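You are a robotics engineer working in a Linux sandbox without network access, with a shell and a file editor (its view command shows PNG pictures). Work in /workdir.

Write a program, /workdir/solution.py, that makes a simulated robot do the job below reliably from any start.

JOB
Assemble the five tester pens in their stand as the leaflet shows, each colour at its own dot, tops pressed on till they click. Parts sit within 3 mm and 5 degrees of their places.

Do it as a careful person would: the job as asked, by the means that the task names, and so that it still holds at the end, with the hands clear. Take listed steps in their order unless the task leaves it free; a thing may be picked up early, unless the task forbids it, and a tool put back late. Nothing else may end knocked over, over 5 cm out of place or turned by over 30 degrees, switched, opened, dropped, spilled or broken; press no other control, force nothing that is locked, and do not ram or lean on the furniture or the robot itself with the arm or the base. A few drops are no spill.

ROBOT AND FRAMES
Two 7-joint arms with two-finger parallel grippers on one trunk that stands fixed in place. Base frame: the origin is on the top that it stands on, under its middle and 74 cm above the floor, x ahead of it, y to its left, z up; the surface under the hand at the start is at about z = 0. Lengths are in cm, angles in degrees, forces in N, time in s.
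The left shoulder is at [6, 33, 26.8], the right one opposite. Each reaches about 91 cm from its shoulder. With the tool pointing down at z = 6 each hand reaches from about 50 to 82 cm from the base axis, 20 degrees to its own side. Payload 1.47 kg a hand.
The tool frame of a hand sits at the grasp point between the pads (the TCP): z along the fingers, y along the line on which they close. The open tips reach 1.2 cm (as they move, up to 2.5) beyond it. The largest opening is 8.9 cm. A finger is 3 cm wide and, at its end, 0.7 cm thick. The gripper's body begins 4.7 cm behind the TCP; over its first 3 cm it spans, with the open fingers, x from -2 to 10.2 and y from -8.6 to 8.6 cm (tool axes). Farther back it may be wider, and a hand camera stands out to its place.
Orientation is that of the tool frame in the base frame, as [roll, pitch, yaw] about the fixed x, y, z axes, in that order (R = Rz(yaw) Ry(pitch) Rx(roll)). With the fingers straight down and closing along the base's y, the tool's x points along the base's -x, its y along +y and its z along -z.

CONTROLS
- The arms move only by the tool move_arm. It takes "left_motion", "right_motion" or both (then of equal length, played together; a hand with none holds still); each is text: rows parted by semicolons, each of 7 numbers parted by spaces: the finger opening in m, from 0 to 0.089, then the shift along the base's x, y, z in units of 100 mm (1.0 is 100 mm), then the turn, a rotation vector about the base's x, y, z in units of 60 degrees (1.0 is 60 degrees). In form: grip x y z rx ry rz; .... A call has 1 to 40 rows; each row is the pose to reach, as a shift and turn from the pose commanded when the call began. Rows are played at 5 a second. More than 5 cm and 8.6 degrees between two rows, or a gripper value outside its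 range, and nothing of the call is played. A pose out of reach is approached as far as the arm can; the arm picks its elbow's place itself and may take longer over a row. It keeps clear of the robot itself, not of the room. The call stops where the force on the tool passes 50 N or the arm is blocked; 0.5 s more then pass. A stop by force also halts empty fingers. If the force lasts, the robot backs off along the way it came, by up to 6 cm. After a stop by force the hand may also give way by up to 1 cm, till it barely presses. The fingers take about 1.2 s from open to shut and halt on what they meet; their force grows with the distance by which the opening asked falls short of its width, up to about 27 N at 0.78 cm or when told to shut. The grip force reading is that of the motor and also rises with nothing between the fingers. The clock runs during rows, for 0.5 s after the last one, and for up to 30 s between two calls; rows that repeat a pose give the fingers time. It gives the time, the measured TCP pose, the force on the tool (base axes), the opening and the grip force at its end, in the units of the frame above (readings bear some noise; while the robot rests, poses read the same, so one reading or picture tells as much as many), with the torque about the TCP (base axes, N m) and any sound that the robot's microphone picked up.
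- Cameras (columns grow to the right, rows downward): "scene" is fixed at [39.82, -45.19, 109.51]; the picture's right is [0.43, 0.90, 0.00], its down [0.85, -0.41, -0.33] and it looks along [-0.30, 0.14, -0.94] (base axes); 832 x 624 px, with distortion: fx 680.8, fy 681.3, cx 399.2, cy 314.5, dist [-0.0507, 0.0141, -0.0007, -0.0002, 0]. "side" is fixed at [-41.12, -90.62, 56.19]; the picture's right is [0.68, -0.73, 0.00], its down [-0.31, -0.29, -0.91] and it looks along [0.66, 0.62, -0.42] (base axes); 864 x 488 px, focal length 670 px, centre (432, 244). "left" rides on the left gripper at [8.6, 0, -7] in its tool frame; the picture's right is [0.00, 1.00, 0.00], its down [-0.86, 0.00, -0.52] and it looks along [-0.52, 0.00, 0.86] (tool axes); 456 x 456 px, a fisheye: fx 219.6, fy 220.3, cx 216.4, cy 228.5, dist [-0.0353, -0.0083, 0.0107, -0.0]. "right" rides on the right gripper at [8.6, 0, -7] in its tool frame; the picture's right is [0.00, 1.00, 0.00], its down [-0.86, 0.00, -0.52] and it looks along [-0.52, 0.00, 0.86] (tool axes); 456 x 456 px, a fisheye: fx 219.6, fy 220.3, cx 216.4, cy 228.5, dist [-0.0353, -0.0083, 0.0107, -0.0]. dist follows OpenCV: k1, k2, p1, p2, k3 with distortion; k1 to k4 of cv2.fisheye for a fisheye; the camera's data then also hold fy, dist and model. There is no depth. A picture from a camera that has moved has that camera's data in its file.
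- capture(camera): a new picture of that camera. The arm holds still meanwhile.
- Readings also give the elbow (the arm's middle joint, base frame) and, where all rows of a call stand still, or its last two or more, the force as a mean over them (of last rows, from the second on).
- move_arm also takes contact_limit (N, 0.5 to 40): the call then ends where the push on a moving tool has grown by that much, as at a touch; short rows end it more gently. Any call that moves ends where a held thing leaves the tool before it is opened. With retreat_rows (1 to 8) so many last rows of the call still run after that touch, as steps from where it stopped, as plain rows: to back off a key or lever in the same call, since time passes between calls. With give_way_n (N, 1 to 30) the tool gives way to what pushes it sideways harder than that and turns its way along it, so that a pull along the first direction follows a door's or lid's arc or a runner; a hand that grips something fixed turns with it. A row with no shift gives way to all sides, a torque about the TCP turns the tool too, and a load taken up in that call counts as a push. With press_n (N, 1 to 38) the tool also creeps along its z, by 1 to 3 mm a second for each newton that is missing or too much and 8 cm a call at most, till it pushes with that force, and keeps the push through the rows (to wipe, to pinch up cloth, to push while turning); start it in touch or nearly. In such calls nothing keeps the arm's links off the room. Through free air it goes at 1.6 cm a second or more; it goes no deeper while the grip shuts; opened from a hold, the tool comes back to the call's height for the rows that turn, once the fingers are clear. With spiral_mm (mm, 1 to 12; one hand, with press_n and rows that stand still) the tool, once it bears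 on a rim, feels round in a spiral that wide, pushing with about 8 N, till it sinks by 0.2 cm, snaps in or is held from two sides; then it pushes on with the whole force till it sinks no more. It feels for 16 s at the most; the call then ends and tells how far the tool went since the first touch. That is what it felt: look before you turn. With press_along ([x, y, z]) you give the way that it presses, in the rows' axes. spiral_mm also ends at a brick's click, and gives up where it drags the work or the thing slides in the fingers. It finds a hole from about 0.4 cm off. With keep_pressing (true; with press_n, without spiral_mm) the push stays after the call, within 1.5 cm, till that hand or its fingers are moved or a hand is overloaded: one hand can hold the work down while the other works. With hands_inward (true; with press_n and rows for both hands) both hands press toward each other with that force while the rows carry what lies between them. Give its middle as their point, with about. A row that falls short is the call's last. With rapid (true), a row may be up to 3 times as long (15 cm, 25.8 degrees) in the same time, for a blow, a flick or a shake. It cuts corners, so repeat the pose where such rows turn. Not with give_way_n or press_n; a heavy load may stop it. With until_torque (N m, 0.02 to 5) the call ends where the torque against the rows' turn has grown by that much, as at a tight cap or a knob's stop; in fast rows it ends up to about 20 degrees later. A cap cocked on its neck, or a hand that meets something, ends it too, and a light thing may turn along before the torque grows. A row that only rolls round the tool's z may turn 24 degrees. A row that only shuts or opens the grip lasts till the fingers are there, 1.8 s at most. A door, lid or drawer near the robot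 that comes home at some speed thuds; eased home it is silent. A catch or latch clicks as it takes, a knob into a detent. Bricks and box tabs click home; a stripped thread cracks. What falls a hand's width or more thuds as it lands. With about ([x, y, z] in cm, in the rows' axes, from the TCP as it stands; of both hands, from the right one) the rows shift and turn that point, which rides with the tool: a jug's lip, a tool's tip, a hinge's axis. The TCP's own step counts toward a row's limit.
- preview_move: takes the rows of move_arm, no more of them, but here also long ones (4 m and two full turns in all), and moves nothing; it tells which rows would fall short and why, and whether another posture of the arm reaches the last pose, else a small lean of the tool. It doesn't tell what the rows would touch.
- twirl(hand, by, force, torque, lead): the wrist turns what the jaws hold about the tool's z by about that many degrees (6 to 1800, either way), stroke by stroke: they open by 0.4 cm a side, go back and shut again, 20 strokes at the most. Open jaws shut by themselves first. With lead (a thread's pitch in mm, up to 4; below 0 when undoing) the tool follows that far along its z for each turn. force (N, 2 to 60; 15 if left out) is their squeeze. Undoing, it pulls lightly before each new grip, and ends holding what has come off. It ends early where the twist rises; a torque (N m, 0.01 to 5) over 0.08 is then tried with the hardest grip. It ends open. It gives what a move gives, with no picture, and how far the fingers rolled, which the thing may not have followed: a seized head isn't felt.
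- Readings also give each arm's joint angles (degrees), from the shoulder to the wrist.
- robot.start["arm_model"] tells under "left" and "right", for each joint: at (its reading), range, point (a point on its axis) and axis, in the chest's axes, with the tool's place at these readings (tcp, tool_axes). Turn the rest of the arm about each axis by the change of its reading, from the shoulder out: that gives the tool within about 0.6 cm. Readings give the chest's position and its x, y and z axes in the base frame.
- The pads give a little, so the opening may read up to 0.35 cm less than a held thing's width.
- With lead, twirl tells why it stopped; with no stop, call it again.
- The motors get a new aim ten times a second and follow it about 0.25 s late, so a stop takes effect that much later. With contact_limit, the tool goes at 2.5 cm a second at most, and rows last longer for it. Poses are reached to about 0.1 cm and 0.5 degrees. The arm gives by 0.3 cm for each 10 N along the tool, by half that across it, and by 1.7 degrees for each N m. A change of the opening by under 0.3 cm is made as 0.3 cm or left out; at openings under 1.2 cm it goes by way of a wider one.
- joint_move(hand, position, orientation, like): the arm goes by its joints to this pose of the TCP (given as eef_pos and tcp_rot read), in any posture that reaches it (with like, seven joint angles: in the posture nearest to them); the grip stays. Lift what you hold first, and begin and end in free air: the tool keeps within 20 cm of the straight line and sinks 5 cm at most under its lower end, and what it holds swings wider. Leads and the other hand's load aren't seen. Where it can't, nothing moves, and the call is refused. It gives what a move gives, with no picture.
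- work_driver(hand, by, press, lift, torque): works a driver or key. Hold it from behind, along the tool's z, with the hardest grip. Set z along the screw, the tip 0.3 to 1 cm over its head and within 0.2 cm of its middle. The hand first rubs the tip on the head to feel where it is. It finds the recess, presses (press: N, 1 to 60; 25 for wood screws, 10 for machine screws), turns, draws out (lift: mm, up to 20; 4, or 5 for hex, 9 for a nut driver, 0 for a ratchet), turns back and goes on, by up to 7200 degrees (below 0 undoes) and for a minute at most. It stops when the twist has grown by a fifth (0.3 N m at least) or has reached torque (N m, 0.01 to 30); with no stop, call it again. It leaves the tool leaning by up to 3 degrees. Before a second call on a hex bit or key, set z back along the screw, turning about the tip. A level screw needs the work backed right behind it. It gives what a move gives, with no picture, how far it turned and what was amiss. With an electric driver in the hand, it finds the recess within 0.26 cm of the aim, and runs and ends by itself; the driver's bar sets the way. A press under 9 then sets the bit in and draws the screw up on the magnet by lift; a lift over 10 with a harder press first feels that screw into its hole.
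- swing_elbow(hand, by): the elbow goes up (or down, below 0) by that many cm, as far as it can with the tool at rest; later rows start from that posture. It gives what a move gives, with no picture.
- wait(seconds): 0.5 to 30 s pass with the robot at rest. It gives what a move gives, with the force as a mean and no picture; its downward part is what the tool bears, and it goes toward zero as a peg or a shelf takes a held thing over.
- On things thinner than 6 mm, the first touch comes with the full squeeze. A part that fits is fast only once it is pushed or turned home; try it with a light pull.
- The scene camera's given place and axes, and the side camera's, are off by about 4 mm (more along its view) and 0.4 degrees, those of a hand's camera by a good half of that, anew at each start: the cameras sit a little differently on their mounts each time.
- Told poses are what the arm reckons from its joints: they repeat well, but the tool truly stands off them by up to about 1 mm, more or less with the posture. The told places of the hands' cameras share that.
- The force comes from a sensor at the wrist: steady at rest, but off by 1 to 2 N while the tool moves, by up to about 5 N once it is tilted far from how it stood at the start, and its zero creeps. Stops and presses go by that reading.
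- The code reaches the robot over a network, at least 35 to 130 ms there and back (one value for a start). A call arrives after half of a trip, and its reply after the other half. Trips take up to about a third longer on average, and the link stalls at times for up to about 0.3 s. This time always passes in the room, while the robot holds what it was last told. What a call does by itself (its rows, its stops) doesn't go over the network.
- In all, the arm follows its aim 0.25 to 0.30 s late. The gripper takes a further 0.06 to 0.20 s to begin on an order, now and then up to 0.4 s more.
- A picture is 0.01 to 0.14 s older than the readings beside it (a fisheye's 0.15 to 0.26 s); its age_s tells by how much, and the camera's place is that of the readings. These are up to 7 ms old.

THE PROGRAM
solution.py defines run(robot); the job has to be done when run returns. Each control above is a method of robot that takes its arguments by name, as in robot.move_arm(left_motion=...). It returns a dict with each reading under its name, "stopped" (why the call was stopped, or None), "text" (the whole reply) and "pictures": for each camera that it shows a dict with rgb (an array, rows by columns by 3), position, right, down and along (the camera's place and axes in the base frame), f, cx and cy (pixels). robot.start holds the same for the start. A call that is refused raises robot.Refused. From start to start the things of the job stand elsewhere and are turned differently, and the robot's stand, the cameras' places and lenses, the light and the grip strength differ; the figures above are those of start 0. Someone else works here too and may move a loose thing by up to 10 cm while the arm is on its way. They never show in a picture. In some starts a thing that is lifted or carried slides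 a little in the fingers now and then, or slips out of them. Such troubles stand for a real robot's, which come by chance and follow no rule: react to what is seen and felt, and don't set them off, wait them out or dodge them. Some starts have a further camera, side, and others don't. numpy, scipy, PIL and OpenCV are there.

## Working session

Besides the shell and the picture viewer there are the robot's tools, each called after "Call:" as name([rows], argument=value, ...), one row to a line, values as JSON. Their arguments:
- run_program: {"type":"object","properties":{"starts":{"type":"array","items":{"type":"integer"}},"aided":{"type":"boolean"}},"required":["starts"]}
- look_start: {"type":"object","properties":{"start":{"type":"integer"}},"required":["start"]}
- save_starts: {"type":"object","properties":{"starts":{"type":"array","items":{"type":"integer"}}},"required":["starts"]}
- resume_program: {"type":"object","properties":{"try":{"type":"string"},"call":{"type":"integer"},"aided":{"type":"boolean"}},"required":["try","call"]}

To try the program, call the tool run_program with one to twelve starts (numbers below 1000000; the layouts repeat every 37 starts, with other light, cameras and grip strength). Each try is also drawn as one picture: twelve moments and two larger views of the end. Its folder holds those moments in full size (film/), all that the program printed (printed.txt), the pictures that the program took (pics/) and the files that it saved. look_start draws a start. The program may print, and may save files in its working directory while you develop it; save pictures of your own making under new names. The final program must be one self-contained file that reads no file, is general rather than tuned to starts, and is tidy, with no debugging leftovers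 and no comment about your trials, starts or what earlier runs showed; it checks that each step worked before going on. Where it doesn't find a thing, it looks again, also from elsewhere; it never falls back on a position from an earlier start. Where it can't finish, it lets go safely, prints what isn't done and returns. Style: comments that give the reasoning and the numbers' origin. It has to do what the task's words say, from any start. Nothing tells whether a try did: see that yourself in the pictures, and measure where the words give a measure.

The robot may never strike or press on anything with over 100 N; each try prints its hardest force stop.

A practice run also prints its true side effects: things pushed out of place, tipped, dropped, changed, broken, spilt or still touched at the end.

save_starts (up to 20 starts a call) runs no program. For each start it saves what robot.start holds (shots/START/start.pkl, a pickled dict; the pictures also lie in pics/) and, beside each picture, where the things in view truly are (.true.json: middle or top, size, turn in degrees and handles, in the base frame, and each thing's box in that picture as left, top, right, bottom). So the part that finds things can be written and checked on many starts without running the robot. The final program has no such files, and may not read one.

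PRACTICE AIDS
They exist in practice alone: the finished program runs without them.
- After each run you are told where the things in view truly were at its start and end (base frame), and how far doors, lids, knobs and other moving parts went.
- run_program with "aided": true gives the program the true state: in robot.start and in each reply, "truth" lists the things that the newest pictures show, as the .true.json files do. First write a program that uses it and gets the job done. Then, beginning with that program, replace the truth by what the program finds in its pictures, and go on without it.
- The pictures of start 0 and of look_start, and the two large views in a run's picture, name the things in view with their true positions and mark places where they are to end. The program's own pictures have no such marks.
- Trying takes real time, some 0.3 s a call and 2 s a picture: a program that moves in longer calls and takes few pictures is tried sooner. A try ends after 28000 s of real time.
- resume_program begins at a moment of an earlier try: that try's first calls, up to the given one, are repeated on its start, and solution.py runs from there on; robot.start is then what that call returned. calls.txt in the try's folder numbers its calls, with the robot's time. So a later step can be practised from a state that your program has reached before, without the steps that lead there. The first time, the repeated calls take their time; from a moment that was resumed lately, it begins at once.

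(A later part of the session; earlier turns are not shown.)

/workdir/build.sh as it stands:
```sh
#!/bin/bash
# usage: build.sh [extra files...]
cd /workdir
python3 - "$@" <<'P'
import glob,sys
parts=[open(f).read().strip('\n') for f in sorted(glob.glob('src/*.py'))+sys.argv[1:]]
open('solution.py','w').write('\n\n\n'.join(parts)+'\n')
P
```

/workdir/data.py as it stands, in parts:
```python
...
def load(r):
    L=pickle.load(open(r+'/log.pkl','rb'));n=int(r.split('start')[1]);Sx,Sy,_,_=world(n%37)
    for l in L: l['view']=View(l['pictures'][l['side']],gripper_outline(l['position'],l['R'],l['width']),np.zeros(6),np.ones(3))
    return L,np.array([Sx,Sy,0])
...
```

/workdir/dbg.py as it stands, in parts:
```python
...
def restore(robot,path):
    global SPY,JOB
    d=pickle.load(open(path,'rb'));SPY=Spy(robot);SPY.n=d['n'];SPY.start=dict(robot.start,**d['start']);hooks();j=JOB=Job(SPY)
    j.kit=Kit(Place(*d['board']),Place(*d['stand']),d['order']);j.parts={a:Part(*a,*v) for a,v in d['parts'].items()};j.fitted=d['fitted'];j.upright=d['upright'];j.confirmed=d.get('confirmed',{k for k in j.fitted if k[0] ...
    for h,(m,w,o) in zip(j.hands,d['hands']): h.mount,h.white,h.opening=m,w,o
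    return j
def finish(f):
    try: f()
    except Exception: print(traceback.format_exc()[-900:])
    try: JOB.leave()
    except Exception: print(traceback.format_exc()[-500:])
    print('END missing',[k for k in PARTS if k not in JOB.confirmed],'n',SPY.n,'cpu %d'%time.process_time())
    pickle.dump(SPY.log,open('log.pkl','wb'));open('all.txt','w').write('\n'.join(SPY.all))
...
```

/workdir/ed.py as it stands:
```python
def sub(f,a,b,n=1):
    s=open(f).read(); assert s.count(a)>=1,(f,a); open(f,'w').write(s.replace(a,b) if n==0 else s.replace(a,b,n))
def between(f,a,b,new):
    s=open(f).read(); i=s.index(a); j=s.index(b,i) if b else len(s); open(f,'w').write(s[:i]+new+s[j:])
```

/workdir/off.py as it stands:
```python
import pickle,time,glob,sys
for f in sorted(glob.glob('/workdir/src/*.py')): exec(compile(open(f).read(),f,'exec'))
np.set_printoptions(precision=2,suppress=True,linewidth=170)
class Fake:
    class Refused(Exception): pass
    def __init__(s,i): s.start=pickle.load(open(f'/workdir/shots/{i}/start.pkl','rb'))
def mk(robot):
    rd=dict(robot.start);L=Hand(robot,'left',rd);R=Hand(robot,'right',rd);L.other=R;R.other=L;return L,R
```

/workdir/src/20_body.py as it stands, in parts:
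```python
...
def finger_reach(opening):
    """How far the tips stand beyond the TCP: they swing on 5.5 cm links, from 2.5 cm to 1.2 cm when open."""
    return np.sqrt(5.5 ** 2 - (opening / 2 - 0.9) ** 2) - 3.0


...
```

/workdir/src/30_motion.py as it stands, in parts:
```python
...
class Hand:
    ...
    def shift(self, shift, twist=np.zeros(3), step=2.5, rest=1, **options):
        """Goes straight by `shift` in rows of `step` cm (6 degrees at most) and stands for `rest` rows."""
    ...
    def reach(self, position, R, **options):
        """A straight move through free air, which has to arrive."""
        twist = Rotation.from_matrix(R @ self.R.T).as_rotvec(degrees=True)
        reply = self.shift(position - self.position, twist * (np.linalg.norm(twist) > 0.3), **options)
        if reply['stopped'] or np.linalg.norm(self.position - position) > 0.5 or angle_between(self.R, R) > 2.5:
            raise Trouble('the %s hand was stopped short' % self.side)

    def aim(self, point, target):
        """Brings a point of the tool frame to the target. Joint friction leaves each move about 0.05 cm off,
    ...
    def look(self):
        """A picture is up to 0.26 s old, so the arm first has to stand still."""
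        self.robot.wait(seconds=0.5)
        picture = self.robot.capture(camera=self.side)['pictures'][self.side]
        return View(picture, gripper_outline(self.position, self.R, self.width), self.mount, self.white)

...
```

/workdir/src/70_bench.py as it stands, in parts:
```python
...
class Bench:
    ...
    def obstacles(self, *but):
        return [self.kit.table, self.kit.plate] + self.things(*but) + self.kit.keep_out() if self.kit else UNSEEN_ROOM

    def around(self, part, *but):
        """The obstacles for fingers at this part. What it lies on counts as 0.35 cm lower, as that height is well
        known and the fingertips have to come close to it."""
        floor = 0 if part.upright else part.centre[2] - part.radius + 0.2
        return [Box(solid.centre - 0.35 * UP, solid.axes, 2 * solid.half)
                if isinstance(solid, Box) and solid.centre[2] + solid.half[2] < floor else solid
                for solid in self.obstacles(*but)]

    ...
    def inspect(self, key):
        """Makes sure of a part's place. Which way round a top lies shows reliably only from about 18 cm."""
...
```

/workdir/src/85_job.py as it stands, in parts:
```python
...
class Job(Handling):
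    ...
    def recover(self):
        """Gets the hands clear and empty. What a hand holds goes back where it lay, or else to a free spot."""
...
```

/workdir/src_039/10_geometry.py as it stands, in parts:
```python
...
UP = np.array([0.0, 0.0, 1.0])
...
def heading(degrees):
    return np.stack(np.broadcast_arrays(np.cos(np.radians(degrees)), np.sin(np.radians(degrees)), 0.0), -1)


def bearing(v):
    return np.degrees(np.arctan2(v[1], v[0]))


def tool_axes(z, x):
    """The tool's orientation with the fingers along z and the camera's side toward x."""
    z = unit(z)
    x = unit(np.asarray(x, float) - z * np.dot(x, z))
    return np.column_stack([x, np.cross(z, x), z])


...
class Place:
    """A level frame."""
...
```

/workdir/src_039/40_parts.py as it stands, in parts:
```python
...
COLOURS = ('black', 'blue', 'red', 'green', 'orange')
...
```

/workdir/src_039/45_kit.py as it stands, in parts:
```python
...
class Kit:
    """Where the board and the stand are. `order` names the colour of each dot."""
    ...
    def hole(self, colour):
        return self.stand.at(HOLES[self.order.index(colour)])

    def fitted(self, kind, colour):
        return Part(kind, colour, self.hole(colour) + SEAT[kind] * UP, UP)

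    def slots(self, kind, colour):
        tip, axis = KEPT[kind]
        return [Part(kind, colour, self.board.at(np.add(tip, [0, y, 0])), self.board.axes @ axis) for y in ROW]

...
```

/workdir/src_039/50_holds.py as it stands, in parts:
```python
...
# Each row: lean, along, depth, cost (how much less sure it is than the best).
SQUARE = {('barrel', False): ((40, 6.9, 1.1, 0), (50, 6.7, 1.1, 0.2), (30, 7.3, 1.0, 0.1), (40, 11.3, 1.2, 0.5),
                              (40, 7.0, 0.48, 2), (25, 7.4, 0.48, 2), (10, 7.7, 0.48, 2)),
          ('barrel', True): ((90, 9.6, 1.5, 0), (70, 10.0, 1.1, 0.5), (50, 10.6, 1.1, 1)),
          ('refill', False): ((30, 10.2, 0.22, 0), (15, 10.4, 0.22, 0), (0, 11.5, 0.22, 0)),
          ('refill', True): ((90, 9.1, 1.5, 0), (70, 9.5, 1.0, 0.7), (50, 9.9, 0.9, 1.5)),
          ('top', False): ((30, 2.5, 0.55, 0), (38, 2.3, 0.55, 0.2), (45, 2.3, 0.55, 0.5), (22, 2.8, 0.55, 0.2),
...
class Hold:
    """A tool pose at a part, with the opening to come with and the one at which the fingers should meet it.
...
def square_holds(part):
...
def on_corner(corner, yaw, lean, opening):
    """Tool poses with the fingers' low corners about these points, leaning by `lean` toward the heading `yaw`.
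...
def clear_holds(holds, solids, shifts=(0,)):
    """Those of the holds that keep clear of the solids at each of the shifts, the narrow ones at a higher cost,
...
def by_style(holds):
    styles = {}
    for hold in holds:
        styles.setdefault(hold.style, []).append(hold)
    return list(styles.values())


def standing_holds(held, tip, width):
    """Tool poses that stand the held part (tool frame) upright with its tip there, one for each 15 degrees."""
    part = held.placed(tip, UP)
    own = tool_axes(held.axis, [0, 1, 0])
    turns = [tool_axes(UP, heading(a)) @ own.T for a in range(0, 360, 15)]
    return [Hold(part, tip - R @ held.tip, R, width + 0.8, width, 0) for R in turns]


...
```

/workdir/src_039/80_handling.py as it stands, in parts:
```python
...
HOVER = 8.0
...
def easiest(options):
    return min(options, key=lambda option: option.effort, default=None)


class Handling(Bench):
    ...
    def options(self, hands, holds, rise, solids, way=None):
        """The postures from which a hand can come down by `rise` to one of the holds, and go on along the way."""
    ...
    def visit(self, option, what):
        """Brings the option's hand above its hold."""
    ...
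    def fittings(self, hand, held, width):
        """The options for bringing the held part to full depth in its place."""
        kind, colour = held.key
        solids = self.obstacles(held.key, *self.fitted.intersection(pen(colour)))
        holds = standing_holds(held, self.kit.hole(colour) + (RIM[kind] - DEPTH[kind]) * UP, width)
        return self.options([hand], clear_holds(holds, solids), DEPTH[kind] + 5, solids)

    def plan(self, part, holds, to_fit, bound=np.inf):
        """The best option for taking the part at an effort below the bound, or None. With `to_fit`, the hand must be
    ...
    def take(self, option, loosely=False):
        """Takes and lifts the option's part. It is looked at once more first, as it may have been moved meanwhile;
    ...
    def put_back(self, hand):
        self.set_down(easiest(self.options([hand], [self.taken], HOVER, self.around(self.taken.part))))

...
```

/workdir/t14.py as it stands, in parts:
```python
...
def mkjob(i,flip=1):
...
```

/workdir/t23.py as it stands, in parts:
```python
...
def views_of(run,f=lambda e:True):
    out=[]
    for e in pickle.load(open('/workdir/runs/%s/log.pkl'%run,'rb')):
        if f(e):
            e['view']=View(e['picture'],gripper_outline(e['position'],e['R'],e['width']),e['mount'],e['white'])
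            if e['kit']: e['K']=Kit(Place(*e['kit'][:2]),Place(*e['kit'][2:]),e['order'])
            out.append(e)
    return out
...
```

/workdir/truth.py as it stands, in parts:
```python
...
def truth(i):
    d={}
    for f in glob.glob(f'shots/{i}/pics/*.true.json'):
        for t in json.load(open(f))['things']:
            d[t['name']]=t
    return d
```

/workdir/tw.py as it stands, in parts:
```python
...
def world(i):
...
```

```bash
cd /workdir && cat > t34.py <<'P'
from t14 import *
i=int(sys.argv[1]);C=sys.argv[2]
Sx,Sy,fix,parts=world(i);job=mkjob(i);job.fitted=set();kit=job.kit
for n,c in enumerate(('blue','orange','red','black','green')):
    job.parts['barrel',c]=kit.slots('barrel',c)[n];job.parts['refill',c]=kit.slots('refill',c)[4-n]
for c in COLOURS[:COLOURS.index(C)]: job.parts['barrel',c]=kit.fitted('barrel',c);job.fitted.add(('barrel',c))
p=job.parts['barrel',C];solids=job.around(p,p.key)
for g in by_style(clear_holds(square_holds(p),solids)):
  for h in job.hands:
    s=[job.options([h],g,HOVER,solids) for _ in range(4)];e=[job.fittings(h,g[0].held,g[0].width) for _ in range(2)]
    f=lambda L:['%d:%.1f'%(len(x),min([o.cost for o in x],default=99)) for x in L]
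    b=min(sum(s,[]),key=lambda o:o.cost,default=None);c=min(sum(e,[]),key=lambda o:o.cost,default=None)
    print(g[0].style,'%.1f'%g[0].cost,h.side[0],*f(s),'|',*f(e),b and b.q.round(),c and c.q.round())
P
python3 t34.py 2 green; python3 t34.py 11 orange;  python3 t34.py 4 blue
```

```text
(30, 7.3, -1) 0.2 l 1:1.9 7:1.9 4:2.0 2:2.2 | 0:99.0 0:99.0 [  73.  -34.  -54.  155.  -12.   75. -143.] None
(30, 7.3, -1) 0.2 r 3:1.2 6:1.2 6:1.2 4:1.2 | 0:99.0 0:99.0 [  95.   51.  -52.   77.   60.   94. -142.] None
(25, 7.4, -1) 2.0 l 2:3.4 3:2.7 3:2.6 3:3.0 | 0:99.0 0:99.0 [  57.  -33.  -37.  158.   -8.   72. -147.] None
(25, 7.4, -1) 2.0 r 4:2.3 4:2.3 5:2.3 4:2.3 | 0:99.0 0:99.0 [  99.   48.  -52.   80.   55.   89. -140.] None
(10, 7.7, -1) 2.0 l 3:4.6 3:4.5 1:4.9 2:4.6 | 0:99.0 0:99.0 [  25.  -45.    1.  169.    6.   65. -157.] None
(10, 7.7, -1) 2.0 r 6:2.7 7:2.7 5:2.7 6:2.7 | 0:99.0 0:99.0 [  72.   30.   -3.   92.   12.   62. -116.] None
(10, 7.7, 1) 2.6 l 0:99.0 0:99.0 0:99.0 0:99.0 | 0:99.0 0:99.0 None None
(10, 7.7, 1) 2.6 r 0:99.0 0:99.0 0:99.0 0:99.0 | 0:99.0 0:99.0 None None
(40, 7.0, -1) 4.1 l 0:99.0 0:99.0 0:99.0 0:99.0 | 23:1.6 21:1.6 None [109.  24. -34. 104. -12.  99. -30.]
(40, 7.0, -1) 4.1 r 0:99.0 0:99.0 0:99.0 0:99.0 | 11:1.9 3:1.9 None [ 17. -10.  18. 144.  56.  71.  47.]
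(30, 7.3, -1) 0.2 l 2:1.3 5:1.4 4:1.5 3:1.4 | 0:99.0 0:99.0 [   7.   -1.   27.  136.   18.   72. -156.] None
(30, 7.3, -1) 0.2 r 3:1.1 6:1.1 5:1.1 4:1.1 | 0:99.0 0:99.0 [  59.   24.   -8.  103.   27.   75. -141.] None
(25, 7.4, -1) 2.0 l 3:2.5 1:3.1 5:2.4 1:2.6 | 0:99.0 0:99.0 [   6.   -6.   30.  139.   18.   69. -156.] None
(25, 7.4, -1) 2.0 r 7:2.3 4:2.3 7:2.3 3:2.3 | 0:99.0 0:99.0 [  15.   28.   46.  107.    2.   66. -122.] None
(10, 7.7, -1) 2.0 l 4:2.0 1:2.0 1:2.0 2:2.1 | 0:99.0 0:99.0 [  29.  -17.   13.  150.   13.   55. -147.] None
(10, 7.7, -1) 2.0 r 6:2.0 4:2.0 5:2.0 4:2.0 | 0:99.0 0:99.0 [  74.   14.  -15.  116.   15.   56. -129.] None
(10, 7.7, 1) 2.6 l 0:99.0 0:99.0 0:99.0 0:99.0 | 0:99.0 0:99.0 None None
(10, 7.7, 1) 2.6 r 0:99.0 0:99.0 0:99.0 0:99.0 | 0:99.0 2:1.8 None [ -56.   31.  -16.  164. -127.  -78.  -16.]
(40, 7.0, -1) 4.1 l 0:99.0 0:99.0 0:99.0 0:99.0 | 0:99.0 0:99.0 None None
(40, 7.0, -1) 4.1 r 0:99.0 0:99.0 0:99.0 0:99.0 | 15:1.9 15:1.9 None [  2.  -9. -18. 140.  20.  93.  23.]
(30, 7.3, -1) 0.2 l 0:99.0 2:1.4 0:99.0 0:99.0 | 33:0.2 32:0.2 [-105.  -72.   81.  133.   45.  100.  120.] [118.  -9. -38. 146. -59.  83. -37.]
(30, 7.3, -1) 0.2 r 0:99.0 0:99.0 0:99.0 0:99.0 | 24:0.2 25:0.2 None [  39.   -8.   30.  146. -109.   32.  -43.]
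(25, 7.4, -1) 2.0 l 1:2.6 1:3.3 1:2.8 0:99.0 | 30:0.6 27:0.6 [-83. -24.  70. 141.  15.  73. 153.] [ 54.   7.  25. 133. -50.  92. -31.]
(25, 7.4, -1) 2.0 r 0:99.0 0:99.0 0:99.0 0:99.0 | 26:0.7 24:0.6 None [  36.  -10.   28.  150. -146.   27.  -18.]
(10, 7.7, -1) 2.0 l 4:2.9 4:2.8 4:3.3 4:2.6 | 0:99.0 0:99.0 [-54. -29.  41. 154.  18.  60. 151.] None
(10, 7.7, -1) 2.0 r 0:99.0 0:99.0 0:99.0 0:99.0 | 0:99.0 0:99.0 None None
(10, 7.7, 1) 2.6 l 0:99.0 0:99.0 0:99.0 0:99.0 | 0:99.0 0:99.0 None None
(10, 7.7, 1) 2.6 r 0:99.0 0:99.0 0:99.0 0:99.0 | 0:99.0 0:99.0 None None
(40, 7.0, -1) 4.1 l 0:99.0 0:99.0 0:99.0 0:99.0 | 66:0.0 68:0.0 None [ 61.  -4.  13. 137. -43.  79. -41.]
(40, 7.0, -1) 4.1 r 0:99.0 0:99.0 0:99.0 0:99.0 | 48:0.2 47:0.2 None [ 65.   4.  15. 131. -65.  57. -57.]
```

```bash
cd /workdir && cat truth.py; python3 - <<'P'
from tw import *
import json
for i in range(37):
    Sx,Sy,fix,parts=world(i);t=truth(i)
    for k,v in t.items():
        if 'leaflet' in k: print(i,'%.0f %.0f'%(Sx,Sy),(np.array(v['centre'])-[Sx+1,Sy,0]).round(1),v['yaw'],v.get('tilt'),v.get('size'),end=' | ' if i%2==0 else '\n')
P
```

```text
import json,glob
def truth(i):
    d={}
    for f in glob.glob(f'shots/{i}/pics/*.true.json'):
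        for t in json.load(open(f))['things']:
            d[t['name']]=t
    return d
1 31 -4 [26.1  9.4 13.3] -85.0 0 [42.0, 19.3, 26.5]
2 21 6 [22.6 -1.2 13.3] -94.0 0 [42.0, 19.3, 26.5] | 4 31 6 [24.  -9.1 13.3] -85.0 0 [42.0, 19.3, 26.5] | 7 21 -10 [ 21.6 -10.5  13.3] -89.0 0 [42.0, 19.3, 26.5]
8 21 -4 [26.1  4.4 13.3] -89.0 0 [42.0, 19.3, 26.5] | 9 21 -14 [23.5 -0.5 13.3] -90.0 0 [42.0, 19.3, 26.5]
10 21 6 [27.6  1.7 13.3] -92.0 0 [42.0, 19.3, 26.5] | 11 26 -20 [26.6  4.4 13.3] -89.0 0 [42.0, 19.3, 26.5]
12 26 -10 [ 23.9 -11.9  13.3] -90.0 0 [42.0, 19.3, 26.5] | 15 26 -20 [24.7 -0.6 13.3] -85.0 0 [42.0, 19.3, 26.5]
16 21 6 [24.   0.5 13.3] -84.0 0 [42.0, 19.3, 26.5] | 17 21 -14 [23.3  7.3 13.3] -95.0 0 [42.0, 19.3, 26.5]
18 26 -14 [23.6 -8.4 13.3] -87.0 0 [42.0, 19.3, 26.5] | 19 21 -10 [26.9 -8.2 13.3] -89.0 0 [42.0, 19.3, 26.5]
20 26 -14 [27.1  7.2 13.3] -87.0 0 [42.0, 19.3, 26.5] | 22 31 6 [21.9 -2.9 13.3] -94.0 0 [42.0, 19.3, 26.5] | 23 21 6 [24.7  1.  13.3] -87.0 0 [42.0, 19.3, 26.5]
24 21 6 [24.1  0.9 13.3] -84.0 0 [42.0, 19.3, 26.5] | 26 26 -14 [24.2  9.7 13.3] -95.0 0 [42.0, 19.3, 26.5] | 28 21 -4 [22.5  2.1 13.3] -96.0 0 [42.0, 19.3, 26.5] | 29 31 6 [21.7  5.3 13.3] -87.0 0 [42.0, 19.3, 26.5]
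31 21 6 [23.8 -2.  13.3] -90.0 0 [42.0, 19.3, 26.5]
32 21 6 [27.6 -2.7 13.3] -91.0 0 [42.0, 19.3, 26.5] | 33 21 -20 [23.7  7.7 13.3] -93.0 0 [42.0, 19.3, 26.5]
35 21 6 [24.9  5.7 13.3] -89.0 0 [42.0, 19.3, 26.5]
36 26 -14 [25.3 -5.2 13.3] -88.0 0 [42.0, 19.3, 26.5] | 
```

View /workdir/shots/2/pics/000_scene.png

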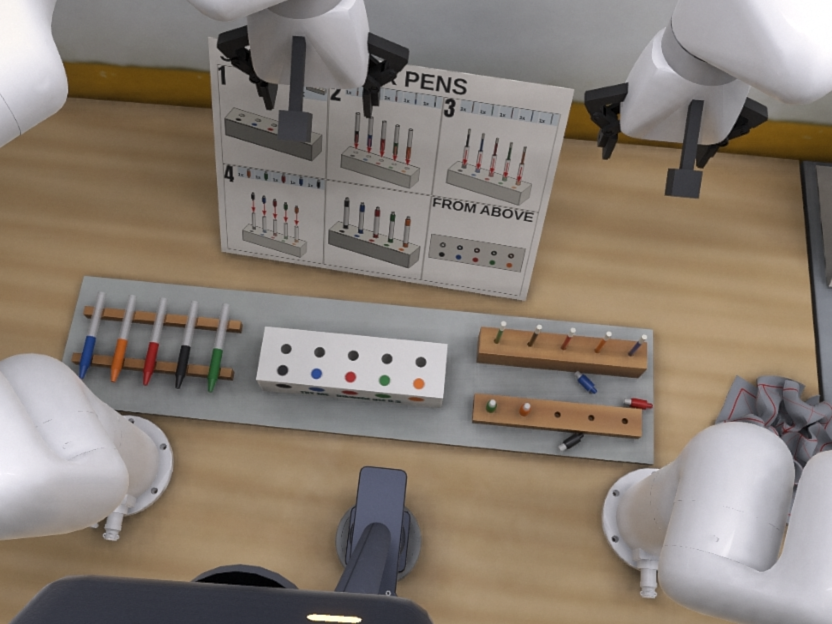

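```bash
cd /workdir && cat > t35.py <<'P'
from t14 import *
# per hole: best gap by yaw for given hold styles
def scan(job,hand,held,colour):
    kit=job.kit;tip=kit.hole(colour)-1.8*UP;own=tool_axes(held.axis,[0,1,0]);solids=job.obstacles(held.key)
    R=np.array([tool_axes(UP,heading(a))@own.T for a in range(0,360,5)]);P=tip-R@held.tip
    holds=[Hold(None,p,r,2,1.24,0) for p,r in zip(P,R)];ok=clear_holds(holds,solids)
    if not ok: return '-'
    o=job.options([hand],ok,6.8,solids)
    if not o: return '-'
    b=min(o,key=lambda o:o.cost);ys=sorted({int(round(bearing(-x.hold.R[:,2]))) for x in o})
    return '%.1f@%d(%d)'%(b.cost,bearing(-b.hold.R[:,2]),len(ys))
for i in map(int,sys.argv[1:]):
  Sx,Sy,fix,parts=world(i);job=mkjob(i);job.fitted=set();kit=job.kit
  for n,c in enumerate(('blue','orange','red','black','green')):
    job.parts['barrel',c]=kit.slots('barrel',c)[n];job.parts['refill',c]=kit.slots('refill',c)[4-n]
  for lean,along in ((30,7.3),(35,6.0),(35,7.3)):
    SQUARE['barrel',False]=((lean,along,1.0,0),)
    for h in job.hands:
      out=[];tk=[]
      for c in COLOURS:
        p=job.parts['barrel',c];H=square_holds(p)[1];out.append(scan(job,h,H.held,c))
        so=job.around(p,p.key);o=job.options([h],clear_holds([H],so)*4,HOVER,so);tk.append('%.1f'%min(x.cost for x in o) if o else '-')
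      print(i,'%.0f %.0f'%(Sx,Sy),lean,along,h.side[0],'take',*tk,'| fit',*out,flush=True)
P
export OMP_NUM_THREADS=1; (python3 t35.py 2 8 > a.txt & python3 t35.py 11 4 > b.txt; wait); cat a.txt b.txt
```

```text
2 21 6 30 7.3 l take 1.4 1.2 1.7 1.8 1.8 | fit 0.9@-55(9) 0.9@-55(7) 0.9@-55(6) 0.9@54(3) 0.9@54(3)
2 21 6 30 7.3 r take 1.3 - - 1.1 - | fit 0.9@-55(3) 0.9@-55(3) 0.9@-55(6) 0.9@54(3) 0.9@54(3)
2 21 6 35 6.0 l take 2.1 2.0 - 2.7 1.5 | fit 0.9@-54(10) 0.9@-54(9) 0.9@-54(8) 0.9@54(5) 0.9@54(4)
2 21 6 35 6.0 r take 1.7 - - 1.4 - | fit 0.9@-54(4) 0.9@-54(12) 0.9@-54(8) 0.9@54(5) 0.9@54(4)
2 21 6 35 7.3 l take - - - - - | fit 0.5@59(14) 0.6@-54(12) 0.6@-54(20) 0.6@54(12) 0.6@54(13)
2 21 6 35 7.3 r take - - - - - | fit 0.6@-54(6) 0.6@-54(13) 0.6@-54(25) 0.6@54(10) 0.6@54(9)
8 21 -4 30 7.3 l take 1.7 1.7 1.6 1.4 2.0 | fit 0.9@-55(7) 0.9@-55(9) 0.9@54(6) 0.9@54(3) 0.9@54(3)
8 21 -4 30 7.3 r take 1.0 1.7 1.1 1.0 1.2 | fit 0.6@90(12) 0.9@54(13) 0.9@54(6) 0.9@54(3) 0.9@54(4)
8 21 -4 35 6.0 l take 2.0 2.3 2.5 1.4 1.9 | fit 0.9@59(9) 0.9@-54(12) 0.9@54(8) 0.9@54(5) 0.9@54(4)
8 21 -4 35 6.0 r take 1.4 2.2 1.4 1.4 1.5 | fit 0.6@90(15) 0.9@54(15) 0.9@54(8) 0.9@54(5) 0.9@54(5)
8 21 -4 35 7.3 l take - - - - - | fit 0.3@59(12) 0.5@59(16) 0.6@54(26) 0.6@54(11) 0.6@54(6)
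8 21 -4 35 7.3 r take - - - - - | fit 0.2@84(19) 0.5@59(18) 0.6@54(20) 0.6@54(9) 0.6@54(11)
11 26 -20 30 7.3 l take 1.0 1.7 1.0 1.0 1.2 | fit 0.7@90(22) 0.3@170(21) 0.4@155(12) 0.2@145(9) 0.7@135(7)
11 26 -20 30 7.3 r take 1.0 1.0 1.0 1.0 1.0 | fit 0.5@130(24) 0.5@130(25) 0.6@135(14) 0.8@140(9) 0.9@54(7)
11 26 -20 35 6.0 l take 1.4 2.0 1.4 1.4 1.6 | fit 0.7@65(22) 0.3@170(26) 0.0@155(13) 0.1@140(10) 0.6@135(8)
11 26 -20 35 6.0 r take 1.4 1.4 1.4 1.4 1.4 | fit 0.5@130(25) 0.5@130(29) 0.4@135(16) 0.8@135(10) 0.9@54(7)
11 26 -20 35 7.3 l take - - - - - | fit 0.2@65(23) 0.3@170(27) 0.0@155(24) 0.2@145(13) 0.4@135(11)
11 26 -20 35 7.3 r take - - - - - | fit 0.1@115(28) 0.2@125(32) 0.3@135(33) 0.6@54(17) 0.6@54(16)
4 31 6 30 7.3 l take 1.1 - 1.3 1.4 1.0 | fit 0.1@-145(23) 0.1@-145(25) 0.1@-145(25) 0.1@-150(31) 0.3@145(22)
4 31 6 30 7.3 r take - - - 1.5 - | fit 0.0@-170(15) 0.2@-150(19) 0.2@-145(19) 0.3@-155(28) 0.1@145(26)
4 31 6 35 6.0 l take 1.4 1.4 1.8 1.4 1.4 | fit 0.0@-150(25) 0.0@-150(28) 0.0@-150(28) 0.0@-150(32) 0.1@-160(25)
4 31 6 35 6.0 r take - - - 2.0 - | fit 0.0@-170(16) 0.1@180(24) 0.2@-150(21) 0.1@155(32) 0.0@149(27)
4 31 6 35 7.3 l take - - - - - | fit 0.0@-150(29) 0.0@-145(31) 0.0@-145(49) 0.0@-150(39) 0.1@-160(36)
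4 31 6 35 7.3 r take - - - - - | fit 0.0@-170(19) 0.1@180(26) 0.2@-160(40) 0.1@155(39) 0.0@145(39)
```

```bash
cd /workdir && cat > t33.py <<'P'
from t14 import *
L=[25,0,7,8,2,11,5,12,3,1,4]
for i in L[int(sys.argv[1])::2]:
  for order in (COLOURS,COLOURS[::-1]):
    Sx,Sy,fix,parts=world(i);job=mkjob(i);job.fitted=set();kit=job.kit;t=time.time()
    for n,c in enumerate(('blue','orange','red','black','green')):
        job.parts['barrel',c]=kit.slots('barrel',c)[n];job.parts['refill',c]=kit.slots('refill',c)[4-n]
    out=[]
    for kind in ('barrel',):
      for c in order:
        p=job.parts[kind,c];r=job.plan(p,square_holds(p),True,60)
        out.append('%s%d:%.1f/%.1f(%d)'%(r.hand.side[0],r.hold.style[0],r.hold.cost,r.effort,len({id(o.hold) for o in job.fittings(r.hand,r.hold.held,1.24)})) if r else 'NONE')
        job.parts[kind,c]=kit.fitted(kind,c);job.fitted.add((kind,c))
    print(i,'%.0f %.0f'%(Sx,Sy),order[0],*out,'%.0fs'%(time.time()-t),flush=True)
P
python3 - <<'P'
from ed import *
f='src/50_holds.py'
sub(f,"with its tip there, one for each 15 degrees","with its tip there, one for each 6 degrees")
sub(f,"turns = [tool_axes(UP, heading(a)) @ own.T for a in range(0, 360, 15)]","turns = [tool_axes(UP, heading(a)) @ own.T for a in range(0, 360, 6)]")
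sub(f,"((40, 6.9, 1.1, 0), (50, 6.7, 1.1, 0.2), (30, 7.3, 1.0, 0.1), (40, 11.3, 1.2, 0.5),","((40, 6.9, 1.1, 0), (35, 6.5, 1.0, 0.1), (30, 7.3, 1.0, 0.1), (40, 11.3, 1.2, 0.5),")
P
export OMP_NUM_THREADS=1; (python3 t33.py 0 > a.txt & python3 t33.py 1 > b.txt; wait); sort -k2,2n -k3,3n a.txt b.txt
```

```text
25 21 -20 black r30:0.2/3.7(13) r30:0.2/4.5(4) r30:0.2/4.4(5) r35:0.1/5.8(3) r35:0.1/6.1(4) 2s
25 21 -20 orange r30:0.2/4.1(6) r30:0.2/4.3(8) r30:0.2/4.2(4) r30:0.2/3.6(13) r30:0.2/3.7(11) 2s
0 21 -14 black r30:0.2/3.7(12) r30:0.2/4.6(2) r30:0.2/4.6(3) r30:0.2/5.2(2) r30:0.2/5.4(2) 2s
0 21 -14 orange r30:0.2/4.2(7) r30:0.2/4.3(4) r30:0.2/4.2(3) r30:0.2/3.5(11) r30:0.2/3.7(10) 2s
7 21 -10 black r30:0.2/3.6(11) r30:0.2/4.7(2) r30:0.2/4.5(2) r35:0.1/5.8(3) r30:0.2/5.5(1) 2s
7 21 -10 orange r30:0.2/4.2(4) r30:0.2/4.2(3) r30:0.2/4.2(2) r30:0.2/3.7(9) r30:0.2/3.6(9) 2s
8 21 -4 black r30:0.2/3.8(10) r30:0.2/5.4(2) r30:0.2/4.6(2) r35:0.1/5.9(2) r35:0.1/6.5(3) 2s
8 21 -4 orange r30:0.2/4.4(3) r30:0.2/4.2(2) r30:0.2/4.2(2) r30:0.2/4.3(9) r30:0.2/3.7(8) 2s
2 21 6 black r30:0.2/5.3(2) l30:0.2/6.9(2) r25:2.0/7.9(1) r35:0.1/6.0(2) l35:0.1/9.2(3) 2s
2 21 6 orange l30:0.2/6.9(2) r30:0.2/4.2(2) l30:0.2/7.2(2) l30:0.2/6.2(3) l25:2.0/9.2(4) 1s
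11 26 -20 black r30:0.2/3.7(19) r30:0.2/4.5(5) r30:0.2/4.6(5) l30:0.2/5.7(1) r35:0.1/5.9(3) 2s
11 26 -20 orange r30:0.2/4.1(5) r30:0.2/4.0(7) r30:0.2/3.7(9) r30:0.2/3.5(18) r30:0.2/3.3(17) 2s
5 26 -14 black r30:0.2/3.6(18) r30:0.2/4.6(5) r30:0.2/4.4(5) r30:0.2/4.7(3) r30:0.2/5.6(2) 2s
5 26 -14 orange r30:0.2/3.8(8) r30:0.2/3.9(9) r30:0.2/3.8(9) r30:0.2/3.6(18) r30:0.2/3.7(16) 2s
12 26 -10 black r30:0.2/3.6(16) r30:0.2/5.0(4) r30:0.2/4.5(3) r30:0.2/5.1(2) r30:0.2/5.0(3) 2s
12 26 -10 orange r30:0.2/3.9(9) r30:0.2/3.7(8) r30:0.2/3.7(7) r30:0.2/3.9(17) r30:0.2/3.7(13) 2s
3 31 -14 black r30:0.2/3.1(30) r30:0.2/3.8(10) r30:0.2/3.7(7) r30:0.2/4.2(4) r30:0.2/5.3(1) 2s
3 31 -14 orange r30:0.2/3.8(7) r30:0.2/3.3(9) r35:0.1/3.8(13) r30:0.2/3.3(23) r30:0.2/3.0(27) 2s
1 31 -4 black r30:0.2/3.5(24) l25:2.0/7.7(12) r30:0.2/3.9(15) r30:0.2/3.6(7) l30:0.2/5.7(6) 2s
1 31 -4 orange r25:2.0/5.7(10) r30:0.2/3.1(14) r30:0.2/3.7(17) l30:0.2/5.7(26) r30:0.2/3.4(19) 2s
4 31 6 black l30:0.2/7.0(19) l30:0.2/5.9(12) NONE r30:0.2/4.1(19) l30:0.2/5.4(12) 1s
4 31 6 orange l30:0.2/6.1(17) r30:0.2/4.2(15) l35:0.1/6.5(16) NONE l25:2.0/7.5(13) 1s
```

```bash
cd /workdir && cat > st.py <<'P'
import glob,re,collections,sys
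S=collections.defaultdict(list)
for f in sorted(glob.glob('runs/0*/printed.txt')):
    if int(f[5:8])<int(sys.argv[1]): continue
    L=open(f).read().split('\n')
    for i,l in enumerate(L):
        m=re.match(r'#(\d+) take top (\w+) (\w) \[(.*?)\] c(\S+)/\S+ op (\S+)',l)
        if not m: continue
        st=m.group(4).split();res='ok'
        for n in L[i+1:]:
            if re.match(r'#\d+ (take|push|stage)|END',n): break
            if 'closed to' in n: res='MISS';break
            if 'slipped' in n: res='SLIP';break
            if 'met some' in n: res='MET';break
            if 'no way in' in n: res='NOWAY';break
        key=('sq',st[0],st[2]) if len(st)==3 else ('loose','end' if float(m.group(6))>3.6 else 'side','%d'%abs(float(st[1])))
        S[key].append(res if res=='ok' else res+':'+f[5:8]+f[14:-12]+'#'+m.group(1))
for k in sorted(S): print(k,S[k].count('ok'),[r for r in S[k] if r!='ok'])
P
python3 st.py 24; awk -F'#' '{n=$2+0} n>=836 && n<=842' runs/039_start3/all.txt | cut -c1-150;  awk -F'#' '{n=$2+0} n>=1090 && n<=1096' runs/040_start2/all.txt | cut -c1-150; python3 - <<'P'
from t23 import *
E=views_of('039_start3',lambda e:832<=e['n']<=851)+views_of('040_start2',lambda e:1082<=e['n']<=1111)
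for e in E: print(e['n'],e['tag'],e['truth'].get('green top' if e['n']<1000 else 'red top'))
P
```

```text
('loose', 'end', '0') 11 ['MISS:03812#806', 'MISS:03812#860', 'MISS:03812#963', 'SLIP:03912#393']
('loose', 'end', '10') 5 ['SLIP:03812#415', 'MISS:03812#749', 'MISS:03812#779', 'MISS:03812#845', 'MISS:0387#808', 'MISS:0387#850']
('loose', 'end', '18') 2 []
('loose', 'end', '25') 2 ['MISS:03812#825']
('loose', 'end', '32') 0 ['MISS:03812#890', 'MISS:03812#953']
('loose', 'end', '40') 0 ['MISS:03812#941', 'MISS:0387#822']
('loose', 'side', '0') 3 ['MISS:03812#764', 'MISS:03812#874']
('loose', 'side', '10') 8 ['MISS:03812#908', 'MISS:03812#923', 'MISS:03912#410', 'SLIP:0402#1175']
('loose', 'side', '18') 0 ['MISS:0387#791', 'MISS:0387#835']
('loose', 'side', '40') 1 ['MISS:0387#765', 'MISS:0387#777']
('sq', '0.', '1.') 3 ['MISS:03812#684', 'MISS:03812#702', 'MISS:03812#713', 'MISS:03812#794']
('sq', '22.', '-1.') 8 ['MISS:03812#655', 'MISS:03812#673']
('sq', '22.', '1.') 1 []
('sq', '30.', '-1.') 7 []
('sq', '38.', '-1.') 0 ['MISS:0387#564', 'MISS:0387#595', 'MISS:0387#656', 'MISS:0387#715', 'MISS:0393#832']
('sq', '38.', '1.') 0 ['MISS:0387#623', 'MISS:0387#745']
('sq', '45.', '-1.') 2 ['MISS:0387#526', 'MISS:0387#545', 'MISS:0387#609', 'MISS:0387#671', 'MISS:0387#701', 'MISS:0402#1082']
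('sq', '45.', '1.') 1 ['MISS:0387#579', 'MISS:0387#640', 'MISS:0387#685', 'MISS:0387#732']
  #836 join l [18.52, -13.64, 11.0] F [0.3, -0.3, -0.4] w 2.27 [] <genexpr> travel [-4.7, 21.5, 78.5, 151.9, 19.0, -12.2, -48.3]
  #839 move l [18.41, -13.65, 5.02] F [0.3, -0.2, -0.3] w 2.27 [] reach lower [14.6, 31.3, 56.6, 150.9, 11.4, -22.8, -48.0]
  #840 move l [18.44, -13.73, 2.96] F [0.1, -0.3, -0.1] w 2.27 [] lower take [18.4, 35.5, 52.4, 149.7, 11.1, -26.0, -49.9]
  #841 move l [18.5, -13.74, 3.03] F [0.3, -0.4, -0.1] w 0.4 [] set_opening take [18.6, 35.2, 52.3, 149.7, 11.4, -25.6, -49.8]
  #842 move l [18.5, -13.74, 3.03] F [0.3, -0.3, -0.2] w 2.31 [] set_opening take [18.6, 35.2, 52.3, 149.7, 11.4, -25.6, -49.8]
  #1092 move r [26.18, 46.91, 4.92] F [-0.2, 0.1, 0.0] w 2.28 [] reach lower [78.4, 65.9, -5.4, 65.3, -13.8, 4.3, 22.2]
  #1093 move r [26.32, 46.82, 4.95] F [-0.3, 0.0, 0.1] w 2.28 [] aim lower [78.2, 65.8, -5.3, 65.6, -13.9, 4.2, 22.1]
  #1094 move r [26.4, 46.91, 2.95] F [-0.2, 0.1, 0.0] w 2.28 [] lower take [78.3, 68.9, -5.7, 63.2, -13.7, 3.4, 22.3]
  #1095 move r [26.39, 46.91, 2.95] F [-0.2, 0.2, 0.1] w 0.41 [] set_opening take [78.3, 68.9, -5.7, 63.2, -13.7, 3.4, 22.3]
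  #1096 move r [26.4, 46.91, 2.95] F [-0.2, 0.2, 0.0] w 2.28 [] set_opening take [78.3, 68.9, -5.7, 63.2, -13.7, 3.4, 22.3]
832 look_at {'name': 'green pen top', 'centre': [18.3, -14.5, 0.6], 'size': [1.3, 1.3, 3.6], 'yaw': 175.0, 'tilt': 90, 'foot_top_z': [-0.1, 1.4]}
838 glance {'name': 'green pen top', 'centre': [18.3, -14.5, 0.6], 'size': [1.3, 1.3, 3.6], 'yaw': 175.0, 'tilt': 90, 'foot_top_z': [-0.1, 1.4]}
848 look_at {'name': 'green pen top', 'centre': [14.2, -6.6, 0.6], 'size': [1.3, 1.3, 3.6], 'yaw': -179.0, 'tilt': 90, 'foot_top_z': [-0.2, 1.5]}
851 look_at {'name': 'green pen top', 'centre': [14.2, -6.6, 0.6], 'size': [1.3, 1.3, 3.6], 'yaw': -179.0, 'tilt': 90, 'foot_top_z': [-0.2, 1.5]}
1082 look_at {'name': 'red pen top', 'centre': [26.7, 48.0, 0.6], 'size': [1.3, 1.3, 3.6], 'yaw': 160.0, 'tilt': 90, 'foot_top_z': [-0.1, 1.4]}
1091 glance {'name': 'red pen top', 'centre': [26.7, 48.0, 0.6], 'size': [1.3, 1.3, 3.6], 'yaw': 160.0, 'tilt': 90, 'foot_top_z': [-0.1, 1.4]}
1101 look_at {'name': 'red pen top', 'centre': [37.0, 45.5, 0.6], 'size': [1.3, 1.3, 3.6], 'yaw': 151.0, 'tilt': 90, 'foot_top_z': [-0.1, 1.4]}
```

```bash
cd /workdir && cat > exp.py <<'P'
def run(robot):
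    j=Job(robot);h=j.hands[1]
    j.kit=Kit(Place([31.8,5.5,.9],0),Place([30.8,5.5,5.9],0),list(COLOURS))
    j.parts={('refill',c):j.kit.slots('refill',c)[k] for k,c in enumerate(COLOURS)}
    for hand in j.hands: hand.shift(8*UP)
    for lean in (0.1,10,20,30,38,45,55,-10,-20,-30,-45):
        yaw=np.arange(0,360,15.);n=len(yaw)
        P,R=on_corner(np.array([28,-43,0.]),yaw,np.full(n,lean),np.full(n,2.3))
        H=[Hold(None,p,r,2.3,2.3,0) for p,r in zip(P,R)]
        o=easiest(j.options([h],H,4,j.obstacles()[1:]))
        if not o: print(lean,'none');continue
        _,hold=j.visit(o,'x')
        h.reach(hold.position+.6*UP,hold.R);h.aim(np.zeros(3),hold.position+.6*UP)
        r=h.shift(-1.8*UP,step=.05,contact_limit=2)
        w=robot.wait(seconds=.5)
        c=h.position+h.R@[np.sign(lean)*1.5,0,finger_reach(2.3)]
        print(lean,'corner z %.2f'%c[2],'lean %.1f'%np.degrees(np.arccos(-h.R[2,2])),r['right_force'],w['right_force'],bool(r['stopped']))
        h.shift(4*UP)
P
./build.sh exp.py
```

```text
(no output)
```

Call:
run_program(starts=[4], aided=true)

```text
start 4: the program ran to its end; ended at 66 s after 43 calls; force stops 0; side effects: none; picture: runs/041_start4/film.png
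truly, at the start (base frame, cm): black pen barrel middle [31.9, 27.4, 2.7], turned -90.0 degrees; bare black refill middle [35.5, -16.3, 6.6], turned -90.0 degrees; blue pen barrel middle [31.9, 40.0, 2.7], turned -90.0 degrees; bare blue refill middle [35.5, -28.8, 6.6], turned -90.0 degrees; red pen barrel middle [31.9, 31.6, 2.7], turned -90.0 degrees; bare red refill middle [35.5, -20.4, 6.6], turned -90.0 degrees; green pen barrel middle [31.9, 23.2, 2.7], turned -90.0 degrees; bare green refill middle [35.5, -12.1, 6.6], turned -90.0 degrees; orange pen barrel middle [31.9, 35.8, 2.7], turned -90.0 degrees; bare orange refill middle [35.5, -24.6, 6.6], turned -90.0 degrees; black pen top middle [27.6, -20.5, 3.5], turned -90.0 degrees; blue pen top middle [24.8, -22.8, 1.5], turned 5.0 degrees; red pen top middle [31.2, -30.5, 1.5], turned -93.0 degrees; green pen top middle [25.4, -9.4, 1.5], turned -73.0 degrees; orange pen top middle [27.6, -16.3, 3.5], turned -90.0 degrees; tester pen leaflet middle [55.8, -3.6, 13.3], turned -85.0 degrees
truly, at the end (base frame, cm): black pen barrel middle [31.9, 27.4, 2.7], turned -90.0 degrees; bare black refill middle [35.5, -16.3, 6.6], turned -90.0 degrees; blue pen barrel middle [31.9, 40.0, 2.7], turned -90.0 degrees; bare blue refill middle [35.5, -28.8, 6.6], turned -90.0 degrees; red pen barrel middle [31.9, 31.6, 2.7], turned -90.0 degrees; bare red refill middle [35.5, -20.4, 6.6], turned -90.0 degrees; green pen barrel middle [31.9, 23.2, 2.7], turned -90.0 degrees; bare green refill middle [35.5, -12.1, 6.6], turned -90.0 degrees; orange pen barrel middle [31.9, 35.8, 2.7], turned -90.0 degrees; bare orange refill middle [35.5, -24.6, 6.6], turned -90.0 degrees; black pen top middle [27.6, -20.5, 3.5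], turned -90.0 degrees; blue pen top middle [24.8, -22.8, 1.5], turned 5.0 degrees; red pen top middle [31.2, -30.5, 1.5], turned -93.0 degrees; green pen top middle [25.4, -9.4, 1.5], turned -73.0 degrees; orange pen top middle [27.6, -16.3, 3.5], turned -90.0 degrees; practice cloth middle [26.2, -48.7, 1.2], its own corners [[16.5, -41.9, 1.4], [15.3, -55.6, 0.2], [34.4, -55.4, 0.3], [36.3, -44.2, 0.1]], 33% lying open
0.1 none
10 corner z 0.56 lean 10.1 [-0.3, 0.0, 2.4] [-0.3, 0.0, 2.1] True
20 corner z 0.42 lean 19.9 [-0.1, 0.2, 1.4] [-0.2, 0.5, 1.2] True
30 corner z 0.36 lean 29.9 [0.0, 0.5, 1.1] [-0.2, 0.5, 1.0] True
38 corner z 0.27 lean 38.0 [0.2, 0.5, 1.3] [0.2, 0.1, 1.3] True
45 none
55 none
-10 none
-20 corner z 0.40 lean 20.1 [-0.2, 0.1, 1.8] [-0.1, 0.3, 1.5] True
-30 corner z 0.39 lean 29.9 [-0.4, 0.3, 1.2] [-0.1, 0.3, 1.3] True
-45 corner z 0.32 lean 44.9 [-0.4, 0.4, 1.8] [-0.4, 0.4, 1.9] True
```

```bash
cd /workdir && sed -i 's/h=j.hands\[1\]/h=j.hands[0]/; s/\[31.8,5.5,.9\]/[31.8,-14.5,.9]/; s/\[30.8,5.5,5.9\]/[30.8,-14.5,5.9]/; s/\[28,-43,0.\]/[31,29,0.]/; s/j.obstacles()\[1:\]/j.obstacles()[1:]/; s/(0.1,10,20,30,38,45,55,-10,-20,-30,-45)/(0.1,10,20,30,38,45,55,0.1,-10,-20,-30,-45,0.1)/' exp.py && ./build.sh exp.py
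```

```text
(no output)
```

Call:
run_program(starts=[3], aided=true)

```text
start 3: the program ran to its end; ended at 137 s after 72 calls; force stops 0; side effects: none; picture: runs/042_start3/film.png
truly, at the start (base frame, cm): black pen barrel middle [31.9, 7.4, 2.7], turned -90.0 degrees; bare black refill middle [35.5, -36.4, 6.6], turned -90.0 degrees; blue pen barrel middle [31.9, 20.0, 2.7], turned -90.0 degrees; bare blue refill middle [35.5, -48.8, 6.6], turned -90.0 degrees; red pen barrel middle [31.9, 11.6, 2.7], turned -90.0 degrees; bare red refill middle [35.5, -40.4, 6.6], turned -90.0 degrees; green pen barrel middle [31.9, 3.2, 2.7], turned -90.0 degrees; bare green refill middle [35.5, -32.2, 6.6], turned -90.0 degrees; orange pen barrel middle [31.9, 15.8, 2.7], turned -90.0 degrees; bare orange refill middle [35.5, -44.7, 6.6], turned -90.0 degrees; black pen top middle [31.0, -39.2, 1.5], turned -39.0 degrees; blue pen top middle [24.6, -49.4, 1.5], turned -28.0 degrees; red pen top middle [27.8, -54.4, 0.8], turned -119.0 degrees; green pen top middle [25.1, -29.5, 1.5], turned 160.0 degrees; orange pen top middle [27.6, -36.3, 3.5], turned -90.0 degrees; sign post middle [19.8, -86.7, 7.0], turned -90.0 degrees
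truly, at the end (base frame, cm): black pen barrel middle [31.9, 7.4, 2.7], turned -90.0 degrees; bare black refill middle [35.5, -36.4, 6.6], turned -90.0 degrees; blue pen barrel middle [31.9, 20.0, 2.7], turned -90.0 degrees; bare blue refill middle [35.5, -48.8, 6.6], turned -90.0 degrees; red pen barrel middle [31.9, 11.6, 2.7], turned -90.0 degrees; bare red refill middle [35.5, -40.4, 6.6], turned -90.0 degrees; green pen barrel middle [31.9, 3.2, 2.7], turned -90.0 degrees; bare green refill middle [35.5, -32.2, 6.6], turned -90.0 degrees; orange pen barrel middle [31.9, 15.8, 2.7], turned -90.0 degrees; bare orange refill middle [35.5, -44.7, 6.6], turned -90.0 degrees; black pen top middle [31.0, -39.2, 1.5], turned -39.0 degrees; blue pen top middle [24.6, -49.4, 1.5], turned -28.0 degrees; red pen top middle [27.8, -54.4, 0.8], turned -119.0 degrees; green pen top middle [25.1, -29.5, 1.5], turned 160.0 degrees; orange pen top middle [27.6, -36.3, 3.5], turned -90.0 degrees; pen tester stand middle [30.8, -14.5, 3.4], turned -90.0 degrees
truly, parts that move: door lever turns from 0 (shut) to 40 (open) degrees: -0 at the start, -0 to -0 on the way, -0 at the end
0.1 corner z 0.02 lean 0.2 [-0.6, 0.0, -0.2] [-0.4, -0.1, -0.1] True
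10 corner z 0.04 lean 9.8 [-0.3, 0.3, -0.4] [-0.6, 0.1, -0.2] True
20 corner z 0.02 lean 20.0 [-0.4, 0.1, -0.4] [-0.5, 0.1, -0.3] True
30 corner z 0.01 lean 29.8 [-0.3, 0.0, 0.1] [-0.2, 0.2, -0.1] True
38 none
45 none
55 none
0.1 corner z 0.05 lean 0.0 [-0.2, 0.4, -0.3] [-0.3, 0.0, 0.0] True
-10 corner z 0.03 lean 10.0 [-0.3, 0.0, 0.0] [-0.2, 0.0, -0.1] True
-20 corner z 0.03 lean 20.0 [-0.4, 0.0, 0.1] [-0.2, -0.1, -0.3] True
-30 corner z 0.04 lean 30.0 [-0.3, 0.0, 0.0] [-0.1, -0.1, -0.1] True
-45 corner z 0.03 lean 45.0 [0.0, 0.0, -0.1] [-0.1, 0.3, -0.1] True
0.1 corner z 0.05 lean 0.0 [-0.6, -0.1, -0.3] [-0.4, -0.3, 0.1] True
```

```bash
cd /workdir && ls runs/039_start1/state_4*; cat > exp.py <<'P'
def run(robot):
    j=restore(robot,'/workdir/runs/039_start1/state_477.pkl');key=('top','blue')
    def f():
        for style in [(45,2.3,.55),(38,2.3,.55),(45,2.3,.55),(38,2.3,.55),(45,1.9,.55),(38,2.0,.55),(45,2.6,.55),(38,2.6,.55),(30,2.5,.45),(30,2.1,.55),(22,2.8,.45),(45,1.9,.45)]:
            try:
                j.inspect(key);p=j.parts[key]
                SQUARE['top',False]=(style+(0,),)
                o=j.plan(p,square_holds(p),False,60)
                if not o: print(style,'none',p.centre);continue
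                j.take(o);h=o.hand
                h.look();t=SPY.truth[p.name]
                print(style,'OK w %.2f'%h.width,'held off',(np.array(t['centre'])-h.load.centre)@h.R,t['tilt'])
                j.put_back(h)
            except Trouble as e:
                print(style,e);j.recover()
    finish(f)
P
./build.sh dbg.py exp.py
```

```text
runs/039_start1/state_402.pkl
runs/039_start1/state_431.pkl
runs/039_start1/state_457.pkl
runs/039_start1/state_474.pkl
runs/039_start1/state_477.pkl
```

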